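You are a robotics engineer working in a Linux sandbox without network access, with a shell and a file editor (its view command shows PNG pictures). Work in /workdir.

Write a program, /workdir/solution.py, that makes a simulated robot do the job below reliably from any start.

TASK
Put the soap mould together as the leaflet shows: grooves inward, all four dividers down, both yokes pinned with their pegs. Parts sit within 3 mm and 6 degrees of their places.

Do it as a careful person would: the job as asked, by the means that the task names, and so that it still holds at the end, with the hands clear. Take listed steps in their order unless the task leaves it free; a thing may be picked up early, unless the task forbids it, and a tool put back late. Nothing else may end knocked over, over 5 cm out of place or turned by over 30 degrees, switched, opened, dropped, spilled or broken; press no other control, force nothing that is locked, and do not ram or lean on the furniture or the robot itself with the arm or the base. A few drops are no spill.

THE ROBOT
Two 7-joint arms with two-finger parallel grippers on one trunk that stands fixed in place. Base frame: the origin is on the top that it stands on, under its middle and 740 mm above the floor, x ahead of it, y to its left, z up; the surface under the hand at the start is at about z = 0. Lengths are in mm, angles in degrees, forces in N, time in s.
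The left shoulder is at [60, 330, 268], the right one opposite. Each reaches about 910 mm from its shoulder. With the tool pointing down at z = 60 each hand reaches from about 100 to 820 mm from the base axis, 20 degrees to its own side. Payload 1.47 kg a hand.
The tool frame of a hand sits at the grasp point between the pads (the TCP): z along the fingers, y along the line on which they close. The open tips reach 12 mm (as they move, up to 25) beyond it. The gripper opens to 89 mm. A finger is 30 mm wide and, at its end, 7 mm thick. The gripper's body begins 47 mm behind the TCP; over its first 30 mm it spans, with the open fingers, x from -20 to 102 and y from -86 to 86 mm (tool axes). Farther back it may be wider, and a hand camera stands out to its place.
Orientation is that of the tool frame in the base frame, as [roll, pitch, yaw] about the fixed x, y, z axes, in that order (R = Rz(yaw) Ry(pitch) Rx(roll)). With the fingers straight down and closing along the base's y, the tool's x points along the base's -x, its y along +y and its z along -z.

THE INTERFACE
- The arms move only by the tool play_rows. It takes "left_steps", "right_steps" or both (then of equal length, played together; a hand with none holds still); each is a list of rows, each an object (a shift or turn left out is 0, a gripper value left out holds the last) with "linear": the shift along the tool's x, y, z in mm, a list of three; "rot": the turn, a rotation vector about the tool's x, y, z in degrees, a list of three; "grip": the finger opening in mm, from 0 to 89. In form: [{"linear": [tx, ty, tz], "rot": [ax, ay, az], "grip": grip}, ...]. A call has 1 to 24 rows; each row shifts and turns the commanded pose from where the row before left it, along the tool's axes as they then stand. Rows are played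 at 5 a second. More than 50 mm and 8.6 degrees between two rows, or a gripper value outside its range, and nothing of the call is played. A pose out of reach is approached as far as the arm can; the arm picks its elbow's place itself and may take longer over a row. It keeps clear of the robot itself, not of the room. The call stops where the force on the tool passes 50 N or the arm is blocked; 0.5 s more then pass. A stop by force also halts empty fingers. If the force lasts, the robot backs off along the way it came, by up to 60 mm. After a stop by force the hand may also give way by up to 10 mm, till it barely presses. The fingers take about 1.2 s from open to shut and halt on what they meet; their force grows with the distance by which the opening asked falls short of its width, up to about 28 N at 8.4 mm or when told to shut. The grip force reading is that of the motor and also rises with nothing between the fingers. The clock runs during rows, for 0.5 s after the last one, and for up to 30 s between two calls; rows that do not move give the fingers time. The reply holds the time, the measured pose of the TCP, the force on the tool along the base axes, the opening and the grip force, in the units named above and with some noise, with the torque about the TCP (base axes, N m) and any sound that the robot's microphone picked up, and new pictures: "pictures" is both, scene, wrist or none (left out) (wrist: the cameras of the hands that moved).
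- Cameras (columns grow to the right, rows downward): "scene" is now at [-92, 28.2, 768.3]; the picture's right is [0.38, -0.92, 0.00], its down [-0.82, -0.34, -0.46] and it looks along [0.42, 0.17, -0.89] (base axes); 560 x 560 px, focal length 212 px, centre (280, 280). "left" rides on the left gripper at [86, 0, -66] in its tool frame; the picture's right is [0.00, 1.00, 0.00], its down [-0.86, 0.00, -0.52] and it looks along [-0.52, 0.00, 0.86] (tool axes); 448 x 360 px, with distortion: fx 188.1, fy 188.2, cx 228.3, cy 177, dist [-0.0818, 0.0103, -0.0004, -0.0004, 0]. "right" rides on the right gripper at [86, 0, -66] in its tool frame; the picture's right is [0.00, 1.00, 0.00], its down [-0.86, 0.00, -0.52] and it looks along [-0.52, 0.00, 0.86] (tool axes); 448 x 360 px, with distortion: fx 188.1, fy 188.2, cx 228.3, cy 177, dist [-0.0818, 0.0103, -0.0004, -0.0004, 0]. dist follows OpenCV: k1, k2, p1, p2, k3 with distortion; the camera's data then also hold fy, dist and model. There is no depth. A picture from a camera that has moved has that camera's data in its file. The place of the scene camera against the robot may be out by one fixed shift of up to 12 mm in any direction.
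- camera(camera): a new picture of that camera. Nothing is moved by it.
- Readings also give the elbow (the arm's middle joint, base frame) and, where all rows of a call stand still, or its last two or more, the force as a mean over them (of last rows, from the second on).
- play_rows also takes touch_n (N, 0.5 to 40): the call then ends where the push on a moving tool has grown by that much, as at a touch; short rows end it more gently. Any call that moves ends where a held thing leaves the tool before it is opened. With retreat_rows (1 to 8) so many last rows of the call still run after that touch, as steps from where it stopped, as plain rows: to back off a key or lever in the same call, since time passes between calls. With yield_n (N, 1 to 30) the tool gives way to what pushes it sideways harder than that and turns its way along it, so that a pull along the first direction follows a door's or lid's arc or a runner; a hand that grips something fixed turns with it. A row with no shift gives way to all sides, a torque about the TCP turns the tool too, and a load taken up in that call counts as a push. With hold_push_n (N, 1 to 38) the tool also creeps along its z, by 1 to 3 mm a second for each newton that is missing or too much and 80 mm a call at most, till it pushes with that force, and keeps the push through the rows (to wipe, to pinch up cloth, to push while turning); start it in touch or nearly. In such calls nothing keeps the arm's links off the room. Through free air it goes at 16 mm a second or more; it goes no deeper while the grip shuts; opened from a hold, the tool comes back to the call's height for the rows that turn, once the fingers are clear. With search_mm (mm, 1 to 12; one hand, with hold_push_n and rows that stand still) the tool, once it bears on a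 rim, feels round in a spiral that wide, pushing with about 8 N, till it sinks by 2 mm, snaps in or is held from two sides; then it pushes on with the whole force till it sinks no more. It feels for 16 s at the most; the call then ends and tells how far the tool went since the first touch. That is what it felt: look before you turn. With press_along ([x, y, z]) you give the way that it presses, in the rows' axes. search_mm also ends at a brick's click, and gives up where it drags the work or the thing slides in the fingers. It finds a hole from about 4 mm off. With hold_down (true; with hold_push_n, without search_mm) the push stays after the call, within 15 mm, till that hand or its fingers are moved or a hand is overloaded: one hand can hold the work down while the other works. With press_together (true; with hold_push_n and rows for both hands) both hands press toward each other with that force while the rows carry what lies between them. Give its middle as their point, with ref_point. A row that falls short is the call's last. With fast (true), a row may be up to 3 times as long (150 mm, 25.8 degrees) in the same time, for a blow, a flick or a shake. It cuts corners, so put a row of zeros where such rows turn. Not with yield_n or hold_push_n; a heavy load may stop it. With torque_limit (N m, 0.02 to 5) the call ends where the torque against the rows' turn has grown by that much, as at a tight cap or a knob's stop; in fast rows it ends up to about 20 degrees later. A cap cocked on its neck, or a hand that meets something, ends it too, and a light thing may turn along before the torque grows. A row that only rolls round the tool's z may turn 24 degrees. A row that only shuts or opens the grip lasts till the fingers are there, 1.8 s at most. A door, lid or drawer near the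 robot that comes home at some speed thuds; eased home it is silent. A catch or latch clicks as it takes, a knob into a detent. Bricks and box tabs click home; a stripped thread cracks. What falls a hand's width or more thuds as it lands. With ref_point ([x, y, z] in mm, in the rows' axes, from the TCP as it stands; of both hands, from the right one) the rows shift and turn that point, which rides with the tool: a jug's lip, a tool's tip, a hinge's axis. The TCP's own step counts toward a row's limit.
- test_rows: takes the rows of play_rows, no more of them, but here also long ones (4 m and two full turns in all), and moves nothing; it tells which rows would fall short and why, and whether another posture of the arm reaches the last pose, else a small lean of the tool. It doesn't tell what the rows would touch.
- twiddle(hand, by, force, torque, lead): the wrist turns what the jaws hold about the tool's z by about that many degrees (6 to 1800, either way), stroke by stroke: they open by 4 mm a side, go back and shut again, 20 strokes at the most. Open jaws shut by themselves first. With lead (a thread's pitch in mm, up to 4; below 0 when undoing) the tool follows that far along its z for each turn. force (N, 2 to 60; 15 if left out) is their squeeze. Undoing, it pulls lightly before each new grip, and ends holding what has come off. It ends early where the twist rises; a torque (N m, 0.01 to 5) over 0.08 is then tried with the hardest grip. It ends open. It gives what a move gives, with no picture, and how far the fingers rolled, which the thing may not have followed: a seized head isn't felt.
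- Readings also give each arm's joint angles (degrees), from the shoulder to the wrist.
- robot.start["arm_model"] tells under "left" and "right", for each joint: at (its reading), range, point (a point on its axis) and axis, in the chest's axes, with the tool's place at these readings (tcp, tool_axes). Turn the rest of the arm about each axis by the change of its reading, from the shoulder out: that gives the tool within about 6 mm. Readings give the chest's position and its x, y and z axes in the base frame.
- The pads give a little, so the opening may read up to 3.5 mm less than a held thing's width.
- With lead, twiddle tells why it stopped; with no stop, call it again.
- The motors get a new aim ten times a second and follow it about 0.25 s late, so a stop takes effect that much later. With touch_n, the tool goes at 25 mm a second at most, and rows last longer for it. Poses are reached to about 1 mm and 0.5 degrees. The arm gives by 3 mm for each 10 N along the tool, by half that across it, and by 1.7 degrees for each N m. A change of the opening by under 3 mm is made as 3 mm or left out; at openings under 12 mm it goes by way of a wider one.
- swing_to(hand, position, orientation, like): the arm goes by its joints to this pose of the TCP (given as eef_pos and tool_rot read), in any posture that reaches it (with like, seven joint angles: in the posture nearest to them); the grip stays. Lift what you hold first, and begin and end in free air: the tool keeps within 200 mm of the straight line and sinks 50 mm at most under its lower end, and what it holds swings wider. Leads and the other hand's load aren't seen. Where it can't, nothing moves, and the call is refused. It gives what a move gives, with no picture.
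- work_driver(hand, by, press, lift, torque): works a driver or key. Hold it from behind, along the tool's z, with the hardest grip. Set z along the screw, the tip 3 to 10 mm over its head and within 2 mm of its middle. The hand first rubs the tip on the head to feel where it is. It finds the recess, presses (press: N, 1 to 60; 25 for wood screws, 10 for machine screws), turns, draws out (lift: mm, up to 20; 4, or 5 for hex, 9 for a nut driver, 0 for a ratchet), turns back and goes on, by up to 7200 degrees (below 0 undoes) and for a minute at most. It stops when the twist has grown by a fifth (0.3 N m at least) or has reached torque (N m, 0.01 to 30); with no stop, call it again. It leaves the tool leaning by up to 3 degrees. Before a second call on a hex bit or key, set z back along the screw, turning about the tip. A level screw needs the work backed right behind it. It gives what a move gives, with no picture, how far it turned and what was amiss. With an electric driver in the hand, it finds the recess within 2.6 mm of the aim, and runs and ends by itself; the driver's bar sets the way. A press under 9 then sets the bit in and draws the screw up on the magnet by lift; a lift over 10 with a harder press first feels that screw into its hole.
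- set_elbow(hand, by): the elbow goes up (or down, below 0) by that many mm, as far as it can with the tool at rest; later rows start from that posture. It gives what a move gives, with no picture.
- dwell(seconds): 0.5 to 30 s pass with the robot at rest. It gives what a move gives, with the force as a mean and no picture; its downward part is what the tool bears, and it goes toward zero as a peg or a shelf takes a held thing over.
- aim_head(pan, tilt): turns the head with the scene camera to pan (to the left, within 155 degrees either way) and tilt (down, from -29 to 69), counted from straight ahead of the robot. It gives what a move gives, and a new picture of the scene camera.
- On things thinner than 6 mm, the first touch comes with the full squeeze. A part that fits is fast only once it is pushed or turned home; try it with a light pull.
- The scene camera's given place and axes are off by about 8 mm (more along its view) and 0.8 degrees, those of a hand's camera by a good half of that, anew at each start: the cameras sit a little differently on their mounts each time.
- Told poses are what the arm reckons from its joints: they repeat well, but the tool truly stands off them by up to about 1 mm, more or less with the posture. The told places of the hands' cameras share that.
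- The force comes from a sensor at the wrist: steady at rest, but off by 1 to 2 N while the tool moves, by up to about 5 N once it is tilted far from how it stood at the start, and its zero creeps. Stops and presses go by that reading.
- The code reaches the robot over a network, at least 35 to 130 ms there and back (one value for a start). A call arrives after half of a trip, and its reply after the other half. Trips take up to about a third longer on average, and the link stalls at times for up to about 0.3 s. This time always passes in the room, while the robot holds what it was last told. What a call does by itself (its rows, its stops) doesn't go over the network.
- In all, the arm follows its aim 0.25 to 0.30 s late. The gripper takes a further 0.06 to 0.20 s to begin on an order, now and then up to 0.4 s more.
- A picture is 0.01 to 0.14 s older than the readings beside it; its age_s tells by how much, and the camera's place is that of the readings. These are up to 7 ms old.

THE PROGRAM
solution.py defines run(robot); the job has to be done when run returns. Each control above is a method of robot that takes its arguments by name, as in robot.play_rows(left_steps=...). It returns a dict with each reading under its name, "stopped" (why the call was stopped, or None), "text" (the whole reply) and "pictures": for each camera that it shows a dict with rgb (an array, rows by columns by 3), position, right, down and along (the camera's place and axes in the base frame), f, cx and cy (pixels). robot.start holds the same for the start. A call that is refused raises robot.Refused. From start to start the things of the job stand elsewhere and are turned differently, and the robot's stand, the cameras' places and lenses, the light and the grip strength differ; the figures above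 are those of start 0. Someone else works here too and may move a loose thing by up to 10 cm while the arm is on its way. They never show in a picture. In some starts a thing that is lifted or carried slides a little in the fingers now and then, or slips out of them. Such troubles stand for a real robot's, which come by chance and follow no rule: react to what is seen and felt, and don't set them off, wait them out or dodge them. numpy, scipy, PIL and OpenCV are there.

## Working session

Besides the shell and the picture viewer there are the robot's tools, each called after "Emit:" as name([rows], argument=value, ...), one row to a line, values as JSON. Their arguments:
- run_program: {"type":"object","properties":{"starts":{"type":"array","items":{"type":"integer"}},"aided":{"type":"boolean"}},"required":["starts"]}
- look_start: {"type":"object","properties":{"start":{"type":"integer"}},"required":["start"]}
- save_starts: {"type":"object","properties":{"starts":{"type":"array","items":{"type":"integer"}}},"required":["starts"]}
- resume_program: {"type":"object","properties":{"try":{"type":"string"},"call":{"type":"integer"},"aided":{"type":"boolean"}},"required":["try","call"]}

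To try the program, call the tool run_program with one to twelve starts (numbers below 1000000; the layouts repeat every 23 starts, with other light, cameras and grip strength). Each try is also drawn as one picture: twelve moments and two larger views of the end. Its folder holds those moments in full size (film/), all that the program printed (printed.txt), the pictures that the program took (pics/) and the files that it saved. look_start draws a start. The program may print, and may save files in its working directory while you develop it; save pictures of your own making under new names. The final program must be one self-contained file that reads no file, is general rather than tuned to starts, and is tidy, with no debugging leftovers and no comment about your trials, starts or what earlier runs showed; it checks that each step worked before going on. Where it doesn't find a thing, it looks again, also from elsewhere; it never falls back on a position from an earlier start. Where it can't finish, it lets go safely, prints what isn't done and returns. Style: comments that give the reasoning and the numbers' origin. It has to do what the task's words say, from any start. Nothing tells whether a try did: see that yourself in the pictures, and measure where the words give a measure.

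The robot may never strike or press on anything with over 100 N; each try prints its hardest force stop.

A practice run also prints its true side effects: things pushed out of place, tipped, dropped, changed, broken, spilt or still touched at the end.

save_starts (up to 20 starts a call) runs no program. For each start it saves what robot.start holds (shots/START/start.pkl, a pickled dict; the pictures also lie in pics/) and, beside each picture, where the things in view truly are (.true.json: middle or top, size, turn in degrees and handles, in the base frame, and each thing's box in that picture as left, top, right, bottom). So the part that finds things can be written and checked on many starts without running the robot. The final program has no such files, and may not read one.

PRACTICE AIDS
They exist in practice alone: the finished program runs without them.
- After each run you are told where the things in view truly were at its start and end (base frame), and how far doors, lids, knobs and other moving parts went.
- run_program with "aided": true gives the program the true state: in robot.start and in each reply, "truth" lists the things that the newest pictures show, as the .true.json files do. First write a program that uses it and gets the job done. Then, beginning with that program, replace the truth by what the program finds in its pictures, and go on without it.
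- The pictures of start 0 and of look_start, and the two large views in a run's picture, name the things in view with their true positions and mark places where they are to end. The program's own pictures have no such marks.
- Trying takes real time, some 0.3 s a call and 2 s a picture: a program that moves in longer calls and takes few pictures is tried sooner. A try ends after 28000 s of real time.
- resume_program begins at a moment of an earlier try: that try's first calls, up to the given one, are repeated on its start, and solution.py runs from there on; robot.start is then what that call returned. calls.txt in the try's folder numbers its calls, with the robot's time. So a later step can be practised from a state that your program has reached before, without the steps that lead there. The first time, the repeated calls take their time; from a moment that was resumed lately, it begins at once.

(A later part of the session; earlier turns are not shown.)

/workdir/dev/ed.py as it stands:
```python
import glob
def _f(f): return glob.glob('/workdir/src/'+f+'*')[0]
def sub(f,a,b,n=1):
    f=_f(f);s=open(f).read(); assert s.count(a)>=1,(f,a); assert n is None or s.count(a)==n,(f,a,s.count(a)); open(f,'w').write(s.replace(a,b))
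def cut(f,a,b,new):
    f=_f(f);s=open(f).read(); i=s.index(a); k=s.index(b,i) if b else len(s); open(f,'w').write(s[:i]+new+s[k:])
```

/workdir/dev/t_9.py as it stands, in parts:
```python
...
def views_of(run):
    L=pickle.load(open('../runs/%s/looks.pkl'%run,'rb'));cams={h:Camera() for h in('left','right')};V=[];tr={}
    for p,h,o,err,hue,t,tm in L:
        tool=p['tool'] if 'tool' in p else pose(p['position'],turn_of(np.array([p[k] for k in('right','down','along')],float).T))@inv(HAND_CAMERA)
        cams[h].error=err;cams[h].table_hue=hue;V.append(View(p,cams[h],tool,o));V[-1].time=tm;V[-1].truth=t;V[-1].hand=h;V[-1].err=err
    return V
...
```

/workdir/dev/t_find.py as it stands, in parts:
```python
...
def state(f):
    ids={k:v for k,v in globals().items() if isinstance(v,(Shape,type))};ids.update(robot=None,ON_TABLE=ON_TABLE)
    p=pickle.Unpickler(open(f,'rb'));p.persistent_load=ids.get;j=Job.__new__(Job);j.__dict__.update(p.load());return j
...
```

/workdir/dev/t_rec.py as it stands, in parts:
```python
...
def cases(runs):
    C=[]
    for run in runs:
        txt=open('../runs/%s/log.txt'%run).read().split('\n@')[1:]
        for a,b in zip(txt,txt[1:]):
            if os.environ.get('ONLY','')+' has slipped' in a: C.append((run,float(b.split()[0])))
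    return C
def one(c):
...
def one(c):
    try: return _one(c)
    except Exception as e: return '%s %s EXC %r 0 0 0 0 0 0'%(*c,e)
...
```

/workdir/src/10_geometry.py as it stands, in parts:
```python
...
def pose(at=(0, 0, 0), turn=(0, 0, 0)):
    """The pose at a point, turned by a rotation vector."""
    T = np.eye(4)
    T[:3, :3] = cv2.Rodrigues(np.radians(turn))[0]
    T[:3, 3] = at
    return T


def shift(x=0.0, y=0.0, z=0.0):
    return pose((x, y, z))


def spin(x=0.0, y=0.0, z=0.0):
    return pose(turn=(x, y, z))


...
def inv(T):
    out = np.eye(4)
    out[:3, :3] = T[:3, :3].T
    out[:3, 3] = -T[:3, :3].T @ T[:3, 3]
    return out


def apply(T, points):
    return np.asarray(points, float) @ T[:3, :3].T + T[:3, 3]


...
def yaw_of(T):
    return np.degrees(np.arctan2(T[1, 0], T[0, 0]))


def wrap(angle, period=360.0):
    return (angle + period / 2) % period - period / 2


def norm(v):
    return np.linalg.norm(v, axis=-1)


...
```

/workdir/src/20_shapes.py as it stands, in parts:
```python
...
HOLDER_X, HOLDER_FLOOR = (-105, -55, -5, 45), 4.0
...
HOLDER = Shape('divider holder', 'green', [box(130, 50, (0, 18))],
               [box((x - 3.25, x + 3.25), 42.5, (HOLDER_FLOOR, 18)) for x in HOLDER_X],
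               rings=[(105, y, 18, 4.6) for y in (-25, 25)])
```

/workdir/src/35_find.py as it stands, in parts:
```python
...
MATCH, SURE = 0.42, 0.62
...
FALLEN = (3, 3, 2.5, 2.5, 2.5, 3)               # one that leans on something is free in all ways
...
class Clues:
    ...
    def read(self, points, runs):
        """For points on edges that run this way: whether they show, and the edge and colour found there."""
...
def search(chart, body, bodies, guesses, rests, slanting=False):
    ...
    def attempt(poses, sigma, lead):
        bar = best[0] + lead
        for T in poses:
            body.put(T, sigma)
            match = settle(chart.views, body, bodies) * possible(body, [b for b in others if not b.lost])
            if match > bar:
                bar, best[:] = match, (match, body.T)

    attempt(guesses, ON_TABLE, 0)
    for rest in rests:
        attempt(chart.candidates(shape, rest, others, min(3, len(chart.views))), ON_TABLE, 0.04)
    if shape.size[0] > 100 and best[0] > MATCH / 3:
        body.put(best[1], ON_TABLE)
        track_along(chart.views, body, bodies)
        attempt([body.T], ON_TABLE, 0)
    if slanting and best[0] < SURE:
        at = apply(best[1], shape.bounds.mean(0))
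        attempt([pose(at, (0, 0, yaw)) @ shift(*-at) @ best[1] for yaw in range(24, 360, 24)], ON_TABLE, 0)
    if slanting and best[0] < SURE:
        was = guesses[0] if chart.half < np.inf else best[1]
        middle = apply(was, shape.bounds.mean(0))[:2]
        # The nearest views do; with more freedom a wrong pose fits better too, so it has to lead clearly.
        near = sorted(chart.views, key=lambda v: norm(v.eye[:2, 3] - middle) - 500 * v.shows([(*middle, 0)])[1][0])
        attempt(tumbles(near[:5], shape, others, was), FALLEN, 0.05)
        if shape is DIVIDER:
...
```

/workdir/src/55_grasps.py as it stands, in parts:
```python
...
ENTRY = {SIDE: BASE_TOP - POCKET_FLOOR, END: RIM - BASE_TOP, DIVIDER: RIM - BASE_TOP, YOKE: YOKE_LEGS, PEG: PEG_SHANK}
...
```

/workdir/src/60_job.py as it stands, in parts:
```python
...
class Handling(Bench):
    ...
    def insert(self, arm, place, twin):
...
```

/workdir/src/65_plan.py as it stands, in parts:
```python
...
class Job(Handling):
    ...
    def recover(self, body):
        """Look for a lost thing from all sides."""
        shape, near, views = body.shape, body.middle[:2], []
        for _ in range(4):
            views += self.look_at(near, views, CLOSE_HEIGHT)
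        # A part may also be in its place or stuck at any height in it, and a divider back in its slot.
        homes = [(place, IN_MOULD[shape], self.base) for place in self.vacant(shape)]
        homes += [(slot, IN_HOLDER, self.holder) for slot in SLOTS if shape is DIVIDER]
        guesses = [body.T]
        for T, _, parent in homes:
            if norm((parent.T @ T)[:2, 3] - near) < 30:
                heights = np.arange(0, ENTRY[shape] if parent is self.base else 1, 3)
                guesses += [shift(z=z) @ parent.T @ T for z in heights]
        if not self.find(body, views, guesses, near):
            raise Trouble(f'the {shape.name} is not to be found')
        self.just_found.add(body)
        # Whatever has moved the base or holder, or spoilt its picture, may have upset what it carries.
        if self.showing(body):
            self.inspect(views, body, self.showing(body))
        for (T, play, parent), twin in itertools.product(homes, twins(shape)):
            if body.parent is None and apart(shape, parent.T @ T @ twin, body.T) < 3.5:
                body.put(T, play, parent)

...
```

```bash
cd /workdir/dev; cat > t_pose.py <<'E'
exec(open("t_rec.py").read().split("def one(c)")[0])
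os.environ['ONLY']='divider'
for run,t in cases(sorted(d[8:] for d in glob.glob('../runs/051*'))):
    j=state('../runs/%s/s%06.1f.pkl'%(run,t));V=[v for v in views_of(run) if v.time>t+.1][:4];b=[b for b in j.bodies if b.lost][0]
    T=[x for v in V for x in v.truth if SH.get(x['name']) is b.shape and all(norm(o.middle-x['centre'])>9 for o in j.resting if o is not b)]
    if not T: continue
    x=min(T,key=lambda x:norm(x['centre']-b.middle));H=inv(j.holder.T)
    print(run[9:],int(t),'h%.0f'%b.T[2,3],'d',(apply(H,x['centre'])-apply(H,b.middle))[:2].round(),'z',x['centre'][2],x['foot_top_z'],'tilt',x['tilt'],'yaw %.0f'%wrap(x['yaw']-yaw_of(j.holder.T),180))
E
OMP_NUM_THREADS=1 python t_pose.py
```

```text
1 334 h152 d [ 4. -2.] z 42.0 [4.0, 80.0] tilt 7 yaw 0
1 383 h111 d [-0. -1.] z 42.0 [4.0, 80.0] tilt 0 yaw -3
1 483 h113 d [1. 3.] z 49.0 [4.0, 93.0] tilt 10 yaw 0
1 562 h85 d [27. -3.] z 42.0 [14.0, 70.0] tilt 47 yaw 0
10 340 h152 d [-1.  3.] z 42.0 [4.0, 80.0] tilt 0 yaw -0
10 386 h70 d [-39.  -2.] z 16.0 [0.0, 32.0] tilt 111 yaw 0
10 546 h59 d [ 6. -0.] z 42.0 [4.0, 80.0] tilt 7 yaw 0
10 604 h135 d [ 2. -5.] z 49.0 [4.0, 93.0] tilt 10 yaw 0
10 729 h132 d [-5. 11.] z 50.0 [4.0, 96.0] tilt 14 yaw -0
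10 868 h148 d [ -7. 132.] z 40.0 [-16.0, 95.0] tilt 141 yaw 4
12 392 h127 d [ 4. -3.] z 42.0 [4.0, 80.0] tilt 7 yaw -0
12 473 h162 d [-9. 12.] z 21.0 [18.0, 23.0] tilt 90 yaw -37
12 669 h108 d [ 1. -6.] z 49.0 [4.0, 93.0] tilt 10 yaw -1
12 762 h101 d [-0.  0.] z 49.0 [4.0, 94.0] tilt 11 yaw 0
12 902 h121 d [27.  1.] z 42.0 [14.0, 70.0] tilt 47 yaw -0
12 1208 h120 d [ -9. 272.] z 42.0 [0.0, 83.0] tilt 90 yaw 3
16 394 h145 d [-0.  4.] z 49.0 [4.0, 93.0] tilt 10 yaw -1
16 473 h145 d [ 2. -9.] z 50.0 [4.0, 96.0] tilt 13 yaw -0
16 623 h131 d [ 0. -3.] z 42.0 [4.0, 80.0] tilt 0 yaw -1
16 691 h74 d [0. 3.] z 49.0 [4.0, 93.0] tilt 10 yaw -1
16 918 h151 d [-6. 12.] z 50.0 [4.0, 96.0] tilt 15 yaw 0
16 1004 h91 d [-33. 256.] z 42.0 [0.0, 83.0] tilt 90 yaw 7
20 610 h123 d [-4. -1.] z 42.0 [4.0, 80.0] tilt 7 yaw 0
20 663 h45 d [1. 6.] z 49.0 [4.0, 93.0] tilt 10 yaw -4
20 727 h77 d [-1.  1.] z 49.0 [4.0, 93.0] tilt 10 yaw -4
20 925 h64 d [-2. -2.] z 42.0 [4.0, 80.0] tilt 3 yaw 0
20 979 h123 d [-3. -2.] z 42.0 [4.0, 80.0] tilt 7 yaw 0
20 1097 h104 d [2. 4.] z 42.0 [4.0, 80.0] tilt 7 yaw -2
20 1149 h104 d [-54.  55.] z 17.0 [-1.0, 36.0] tilt 94 yaw -88
20 1323 h52 d [-47.  26.] z 21.0 [18.0, 23.0] tilt 90 yaw -47
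3 449 h50 d [3. 0.] z 42.0 [4.0, 80.0] tilt 7 yaw 0
3 521 h72 d [ 4. -3.] z 42.0 [4.0, 80.0] tilt 7 yaw 0
3 626 h110 d [-1.  1.] z 42.0 [4.0, 80.0] tilt 0 yaw 0
3 686 h142 d [-0.  6.] z 48.0 [4.0, 93.0] tilt 10 yaw 1
3 842 h90 d [-4.  1.] z 42.0 [4.0, 80.0] tilt 7 yaw 0
3 902 h107 d [-45.  -2.] z 42.0 [4.0, 80.0] tilt 0 yaw 4
3 1086 h151 d [  79. -163.] z 12.0 [0.0, 23.0] tilt 90 yaw -23
```

```bash
cd /workdir/dev; cat > /tmp/e.py <<'E'
import sys; sys.path.insert(0,'/workdir/dev')
from ed import *
sub('60','''for x in HOLDER_X]
''','''for x in HOLDER_X]
# A divider that drops back into its slot may lean by its play there, and ride on the slot's end with its lower edge.
IN_SLOT = [pose((end * x, 0, z), (0, -end * pitch, 0)) @ spin(x=roll) for roll in (0, 6.5, -6.5)
           for end, x, z, pitch in [(0, 0, 0, 0), *((e, *p) for e in (1, -1) for p in ((4, 7, 10), (22, 9, 13)))]]
''')
sub('65','''                heights = np.arange(0, ENTRY[shape] if parent is self.base else 1, 3)
                guesses += [shift(z=z) @ parent.T @ T for z in heights]
''','''                stuck = [shift(z=z) for z in np.arange(0, ENTRY[shape], 3)] if parent is self.base else IN_SLOT
                guesses += [parent.T @ T @ way for way in stuck]
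''')
sub('35','''    if slanting and best[0] < SURE:
        at = apply''','''    if slanting and np.abs(best[1][2, :3]).max() < 0.999:
        attempt([best[1]], FALLEN, 0)
    if slanting and best[0] < SURE:
        at = apply''')
E
python /tmp/e.py; (ONLY=divider OMP_NUM_THREADS=1 python t_rec.py $(cd ../runs; ls -d 051*) > rec_new.out 2>&1); paste rec_old.out <(cut -d' ' -f4- rec_new.out) | sed 's/1_start//; s/divider//; s/tilt//g; s/err//g'
```

```text
1 334  0.67  5  0/7 1s	0.86  2  7/7 3s
1 383  0.86  2  0/0 1s	0.67  2  0/0 3s
1 484  0.52  9  0/10 8s	0.84  2  10/10 3s
1 563  0.67  2  43/47 8s	0.67  2  43/47 12s
1 1008  0.83  None  90/None 1s	0.83  None  90/None 3s
10 341  0.83  2  0/0 1s	0.83  2  0/0 3s
10 387  0.86  2  113/111 8s	0.86  2  113/111 10s
10 547  0.80  1  7/7 9s	0.80  1  7/7 3s
10 605  0.85  1  9/10 8s	0.84  1  10/10 3s
10 730  0.48  12  34/14 8s	0.78  1  14/14 3s
10 869  0.35  19  36/141 8s	0.29  129  167/141 13s
12 393  0.88  1  7/7 9s	0.87  1  7/7 3s
12 473  0.95  1  91/90 8s	0.94  1  90/90 12s
12 670  0.89  1  9/10 9s	0.87  1  10/10 3s
12 762  0.84  1  11/11 8s	0.83  1  10/11 2s
12 903  0.73  1  44/47 8s	0.73  1  44/47 10s
12 1208  0.37  234  31/90 8s	0.37  233  31/90 10s
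16 395  0.79  1  9/10 9s	0.89  1  10/10 3s
16 474  0.58  4  18/13 9s	0.87  1  13/13 3s
16 624  0.86  2  0/0 1s	0.86  2  0/0 3s
16 691  0.86  1  10/10 9s	0.87  1  10/10 3s
16 918  0.82  1  15/15 9s	0.84  1  15/15 3s
16 1004  0.40  276  21/90 8s	0.38  268  21/90 10s
20 610  0.64  5  0/7 2s	0.86  1  7/7 3s
20 663  0.79  1  9/10 8s	0.60  4  12/10 10s
20 727  0.86  0  9/10 8s	0.60  5  12/10 10s
20 925  0.80  1  0/3 1s	0.80  1  0/3 4s
20 979  0.64  4  0/7 2s	0.89  1  7/7 3s
20 1098  0.68  5  0/7 1s	0.87  1  7/7 2s
20 1149  0.91  2  93/94 8s	0.90  1  93/94 12s
20 1323  0.96  2  89/90 9s	0.96  2  89/90 10s
3 449  0.62  5  0/7 2s	0.84  0  7/7 2s
3 521  0.70  5  0/7 1s	0.89  1  7/7 2s
3 626  0.85  1  0/0 1s	0.85  1  0/0 2s
3 686  0.51  6  0/10 8s	0.83  1  10/10 3s
3 843  0.66  4  0/7 1s	0.88  0  7/7 2s
3 903  0.93  1  95/95 8s	0.93  1  95/95 10s
3 1086  0.87  1  89/90 8s	0.87  1  88/90 11s
```

```bash
cd /workdir; ls; ls dev src; wc -l src/* solution.py; cat dev/final.sh
```

```text
dev
pics
runs
shots
solution.py
src
start0
tab.py
dev:
A.pkl
a.png
b.png
ba0.py
ba1.py
build.sh
c.png
cal.pkl
cam0.py
col.py
det.py
dr.sh
e1.py
e2.py
e3.py
e4.py
e5.py
e6.py
ed.py
ends1.txt
ends2.txt
env.py
final.sh
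fing.py
k.py
kk.py
last.py
lay.py
lay0.png
lay1.png
lg.sh
lib.py
lib0.py
lint.py
log.txt
m113.png
m113b.png
miss.png
miss.py
mont.py
plan.py
plan2.out
plan2.py
pm.png
pm.py
pm2.png
probe.py
rec_new.out
rec_old.out
resume.sh
seg.sh
sm.sh
solution_23of23.py
src_v1
src_v2a
src_v2b
src_v2c
src_v2d
src_v2e
src_v2f
t_9.py
t_9b.py
t_9c.py
t_arm.py
t_ax.py
t_b.py
t_blk.py
t_cal.py
t_cal2.py
t_clear.py
t_div.py
t_div2.py
t_drop.py
t_find.py
t_fur.py
t_fur2.py
t_fur3.py
t_gr.py
t_gr2.py
t_hand.py
t_hand2.py
t_m.py
t_mk.py
t_mv.py
t_peg.py
t_pos.py
t_pose.py
t_rec.py
t_seat.py
t_self.py
t_sh.py
t_survey.py
t_track.py
t_why.py
t_x.py
take.out
tru.py
v1.py
verify.py
x_clear.py
x_drop.py
x_drop2.py
x_mast.py
x_move.py
x_n.py
x_one.py
x_stop.py
x_truth.py
x_until.py
x_win.py
zoom.py

src:
10_geometry.py
15_consts.py
20_shapes.py
30_fit.py
35_find.py
40_arm.py
50_bench.py
55_grasps.py
60_job.py
65_plan.py
70_debug.py
   106 src/10_geometry.py
    38 src/15_consts.py
   132 src/20_shapes.py
   363 src/30_fit.py
   381 src/35_find.py
   203 src/40_arm.py
   266 src/50_bench.py
   155 src/55_grasps.py
   284 src/60_job.py
   246 src/65_plan.py
    44 src/70_debug.py
  2236 solution.py
  4454 total
#!/bin/bash
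# the program without any practice code
cd /workdir; cat $(ls src/*.py | grep -v debug) | grep -v '#DBG$' > solution.py; python dev/lint.py
```

```bash
cd /workdir; cp -r src dev/src_v2g; bash dev/final.sh; wc -l solution.py; grep -n "DBG\|x_drop\|truth" solution.py | head; awk 'length>120' solution.py | wc -l; cat src/65_plan.py
```

```text
lint ok
unused: ['HOLDER_FLOOR']
2141 solution.py
0


# ---------------------------------------------------------------- the job
# What to do next: its cost with all that has to follow, the arm, the tool pose that it turns on, and the deed.
Step = collections.namedtuple('Step', 'cost arm goal do')
NO_STEP = Step(np.inf, None, None, None)
# What the detours cost, in units of strain: standing a part up anew, passing it to the other hand,
# and merely laying it where there is more room.
STAND, PASS, LAY = 20, 30, 60
TIPPY = DIVIDER, PEG                            # these would hardly stay up by themselves


def cheaper(*steps):
    return min(steps, key=lambda step: step.cost)


class Job(Handling):
    def survey(self):
        """Find the table's extent and every part, and calibrate the hand cameras on them."""
        views = self.first_views()
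        self.map_room(views)
        for arm in self.arms:
            # Look out toward the table's end on this side, and back from near the arm's foot.
            end = self.room.high[1] if arm.side > 0 else self.room.low[1]
            for xy in ((330, arm.side * 170), (250, arm.side * max(abs(end) - 220, 380))):
                views += self.look_at(xy, views)
        self.map_room(views)
        dividers = [Body(DIVIDER, slot, IN_HOLDER, self.holder) for slot in SLOTS]
        # The big things come first: they calibrate the cameras, and hide look-alikes of the small ones.
        for things in ([self.base, self.holder], [Body(s, shift(-999), ON_TABLE) for s in (SIDE, SIDE, YOKE, YOKE)],
                       [Body(s, shift(-999), ON_TABLE) for s in (END, END, PEG, PEG)]):
            for body in things:
                self.bodies += family(body, dividers)
                if not self.find(body, views):
                    raise Trouble(f'the {body.shape.name} is not to be found')
            fit(views, self.bodies, self.furniture, (3, 2, 2), calibrate=True)
        self.map_room(views)
        log('room', self.room.low, self.room.high, [a.camera.error for a in self.arms])  #DBG

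    def recover(self, body):
        """Look for a lost thing from all sides."""
        shape, near, views = body.shape, body.middle[:2], []
        for _ in range(4):
            views += self.look_at(near, views, CLOSE_HEIGHT)
        # A part may also be in its place or stuck at any height in it, and a divider back in its slot.
        homes = [(place, IN_MOULD[shape], self.base) for place in self.vacant(shape)]
        homes += [(slot, IN_HOLDER, self.holder) for slot in SLOTS if shape is DIVIDER]
        guesses = [body.T]
        for T, _, parent in homes:
            if norm((parent.T @ T)[:2, 3] - near) < 30:
                stuck = [shift(z=z) for z in np.arange(0, ENTRY[shape], 3)] if parent is self.base else IN_SLOT
                guesses += [parent.T @ T @ way for way in stuck]
        if not self.find(body, views, guesses, near):
            raise Trouble(f'the {shape.name} is not to be found')
        self.just_found.add(body)
        # Whatever has moved the base or holder, or spoilt its picture, may have upset what it carries.
        if self.showing(body):
            self.inspect(views, body, self.showing(body))
        for (T, play, parent), twin in itertools.product(homes, twins(shape)):
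            if body.parent is None and apart(shape, parent.T @ T @ twin, body.T) < 3.5:
                body.put(T, play, parent)

    def insertion(self, arm, shape, grasp):
        best = NO_STEP
        for place, twin in itertools.product(self.vacant(shape), twins(shape)) if grasp.seats else ():
            goal = self.base.T @ place @ twin @ grasp.T
            if goal[2, 2] < 0:
                cost = self.strain(arm, goal, grasp.opening, rise=ENTRY[shape] + 30)
                best = cheaper(best, Step(cost, arm, goal, functools.partial(self.insert, arm, place, twin)))
        return best

    def passing(self, giver, part, held):
        """The best way to hand a part to the other arm, which then has to be able to put it in."""
        taker, best, options = self.other(giver), NO_STEP, []
        for grasp in seating_grasps(part.shape):
            cost = grasp.cost + self.insertion(taker, part.shape, grasp).cost if grasp.cost < 10 else np.inf
            gap = hands_apart(held, grasp) if cost < np.inf else 0
            if gap > 5:
                options.append((cost + 15 * np.exp(-gap / 8), grasp))
        for first, grasp in sorted(options, key=lambda o: o[0])[:4]:
            for T in meetings(held, grasp, giver.side):
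                bulk = apply(T, skin(part.shape.bounds))
                cramped = bulk[:, 2].min() < 135 or any(b.distance(bulk).min() < 25 for b in self.furniture)
                if best.cost < first + 2 or cramped:
                    continue
                cost = first + self.strain(giver, T @ held.T, held.opening, part, 0) / 2
                for back in (0, 2 * HOVER):
                    if cost < best.cost:
                        cost += self.strain(taker, T @ grasp.T @ shift(z=-back), grasp.opening, part, 0) / 4
                if cost < best.cost:
                    (a, r), (b, s) = (arm.limbs(arm.posture(T @ g.T)) for arm, g in ((giver, held), (taker, grasp)))
                    if (cdist(a, b) - r[:, None] - s).min() > 30:
                        best = Step(cost, giver, T @ held.T, functools.partial(self.hand_over, giver, grasp, T))
        return best

    def setting(self, arm, part, held, rests, then):
        """The best place to set a part down in one of these rests; `then` gives the cost of going on from there."""
        options, best, things = [], NO_STEP, [b for b in self.resting if b is not part and b.parent is None]
        spots = lattice((170, -440), (460, 441), 40).reshape(-1, 2)
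        # Best is half the arm's reach, and the table's middle, where the other arm gets at it too.
        remote = ((norm(spots - arm.shoulder[:2]) - 380) / 130) ** 2 + np.abs(spots[:, 1]) / 150
        for rest, yaw in itertools.product(rests, range(0, 360, 30)):
            T = spin(z=yaw) @ rest
            T = shift(*-apply(T, part.shape.bounds.mean(0))[:2]) @ T
            # The hand has to come from above, leaning by 50 degrees at most.
            if (T @ held.T)[2, 2] < -0.64:
                outline = np.unique(np.round(apply(T, skin(part.shape.bounds, 35))[:, :2]), axis=0)
                space = self.space((spots[:, None] + outline).reshape(-1, 2), things).reshape(len(spots), -1).min(1)
                cost = 15 * np.exp(-space / 25) + remote
                options += [(c, shift(*xy) @ T) for c, xy, s in zip(cost, spots, space) if s > 15]
        for cost, T in sorted(options, key=lambda o: o[0])[:120]:
            if cost + 3 < best.cost:
                # The finger tips may well meet the table a moment before the part does.
                cost += self.strain(arm, shift(z=4) @ T @ held.T, held.opening, part)
            if cost + 3 < best.cost:
                best = cheaper(best, Step(cost + then(T), arm, T @ held.T, functools.partial(self.put_down, arm, T)))
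        return best

    def laying(self, arm, part, held):
        return self.setting(arm, part, held, all_rests(part.shape), lambda T: 0)

    def onward(self, arm, part, held, limit):
        """The best thing to do with a part that is held like this; detours dearer than the limit are left out."""
        shape = part.shape

        def taken_anew(T):
            return min((g.cost + self.strain(a, T @ g.T, g.opening, part) + self.insertion(a, shape, g).cost
                        for g in [g for g in seating_grasps(shape) if (T @ g.T)[2, 2] < 0][:6] for a in self.arms))

        detours = ((STAND + 25 * (shape in TIPPY), lambda: self.setting(arm, part, held, shape.rests[:1], taken_anew)),
                   (PASS + 20 * arm.misses * (arm.load is part), lambda: self.passing(arm, part, held)),
                   (LAY, lambda: self.laying(arm, part, held)))
        best = self.insertion(arm, shape, held)
        for price, detour in sorted(detours, key=lambda d: d[0]):
            if price + 3 < min(limit, best.cost):
                step = detour()
                best = cheaper(best, step._replace(cost=step.cost + price))
        return best

    def pick(self, parts, grasps, limit):
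        """The best choice of part, arm and grasp, counting all that has to follow."""
        best = NO_STEP._replace(cost=limit)
        options = [(grasp, part, arm) for part in parts for grasp in grasps(part) for arm in self.arms]
        for grasp, part, arm in sorted(options, key=lambda o: (not o[0].seats, o[0].cost)):
            goal, cost = part.world() @ grasp.T, grasp.cost
            if cost < best.cost and goal[2, 2] < -0.6 and abs(goal[2, 1]) < 0.6:
                cost += self.strain(arm, goal, grasp.opening, part)
                then = self.onward(arm, part, grasp, best.cost - cost) if cost < best.cost else NO_STEP
                deed = functools.partial(self.take, arm, part, grasp, [then.goal])
                best = cheaper(best, Step(cost + then.cost, arm, goal, deed))
        return best

    def plan(self, shape):
        self.strains.clear()
        for arm in self.arms:
            if arm.load:
                # A miss may have turned the part in the fingers, so it is taken anew;
                # but what would hardly stay up by itself gets a second try first.
                tries = 2 if shape in TIPPY else 1
                held = arm.grasp._replace(T=inv(arm.load.in_hand), seats=arm.grasp.seats and arm.misses < tries)
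                # A part of an earlier step that has come out of its place goes first.
                due = arm.load.shape is shape
                return self.onward(arm, arm.load, held, np.inf) if due else self.laying(arm, arm.load, held)
        parts = self.loose(shape)
        # A part that has fallen, or is caught in the mould, may be in the way of the others, so it goes first.
        fallen = [part for part in parts if abs(part.world()[2, 2]) < 0.95 or part.middle[2] > shape.size[2] / 2 + 6]

        def seating(part):
            near = neighbours(part, self.resting)
            return [g for g in seating_grasps(shape)
                    if room_for(apply(part.world() @ g.T, jaws_skin(g.width, g.opening)), near)]

        any_way = lambda part: seating(part) + lifting_grasps(part, self.resting)
        for group, grasps, limit in ((fallen, any_way, LAY), (parts, seating, STAND), (parts, any_way, np.inf)):
            step = self.pick(group, grasps, limit)
            if step.do:
                break
        return step

    def assemble(self):
        """Go on, one deed at a time, from however things stand. With no mishap it takes 25 of them."""
        setbacks = collections.Counter()        # for each number of places still vacant
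        doubted = set()                         # what the final look has already sent for a closer one
        for _ in range(90):
            save(self)  #DBG
            lost = [b for b in self.bodies if b.lost]
            due = [shape for shape in STEPS if self.vacant(shape)]
            if lost:
                self.recover(lost[0])
            elif due:
                clock = time.time()  #DBG
                step = self.plan(due[0])
                log('plan', due[0].name, float(step.cost), step.do and (step.arm.name, step.do.func.__name__, step.goal[:3, 3], step.goal[:3, 2], yaw_of(step.goal)), '%.0fs' % (time.time() - clock))  #DBG
                if not step.do:
                    raise Trouble(f'no arm can get at the {due[0].name}')
                try:
                    step.do()
                except Trouble as trouble:
                    log('TROUBLE', trouble)  #DBG
                    left = sum(len(self.vacant(shape)) for shape in due)
                    setbacks[left] += 1
                    if setbacks[left] > 12:
                        raise
                    print(f'Trying again: {trouble}.')
                    step.arm.grudges.append(step.goal)
                self.just_found.clear()
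            else:
                views = []
                for x in END_X:
                    views += self.look_at(apply(self.base.T, (x / 2, 0, 0))[:2], views, CLOSE_HEIGHT)
                self.inspect(views, self.base, [b for b in self.showing(self.base) if b not in doubted])
                if all(b in doubted for b in self.bodies if b.lost):
                    return
                doubted.update(b for b in self.bodies if b.lost)
        raise Trouble('too many tries have failed')

    def give_up(self):
        """Put down what is held, where there is room or else right where it is, and take the hands away."""
        self.strains.clear()
        for arm in self.arms:
            with contextlib.suppress(Trouble):
                if arm.load:
                    step = self.laying(arm, arm.load, arm.grasp._replace(T=inv(arm.load.in_hand)))
                    step.do and step.do()
            with contextlib.suppress(Trouble):
                if arm.load:
                    arm.lift(-arm.aim[2, 3], 5, touch_n=4)
                    self.let_go(arm)
            arm.lift(max(0, CARRY_HEIGHT - arm.aim[2, 3]))


def run(robot):
    job = Job(robot)
    try:
        restore(job) or (  #DBG
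        job.survey()
        )  #DBG
        job.assemble()
        print('The mould is put together.')
    except (Trouble, robot.Refused) as trouble:
        log('GIVE UP', trouble)  #DBG
        job.give_up()
        missing = [f'{len(job.vacant(shape))} x {shape.name}' for shape in STEPS if job.vacant(shape)]
        print(f'Not finished: {trouble}. Not in place: {", ".join(missing) or "nothing that could be seen"}.')
    finally:  #DBG
        dump()  #DBG
```

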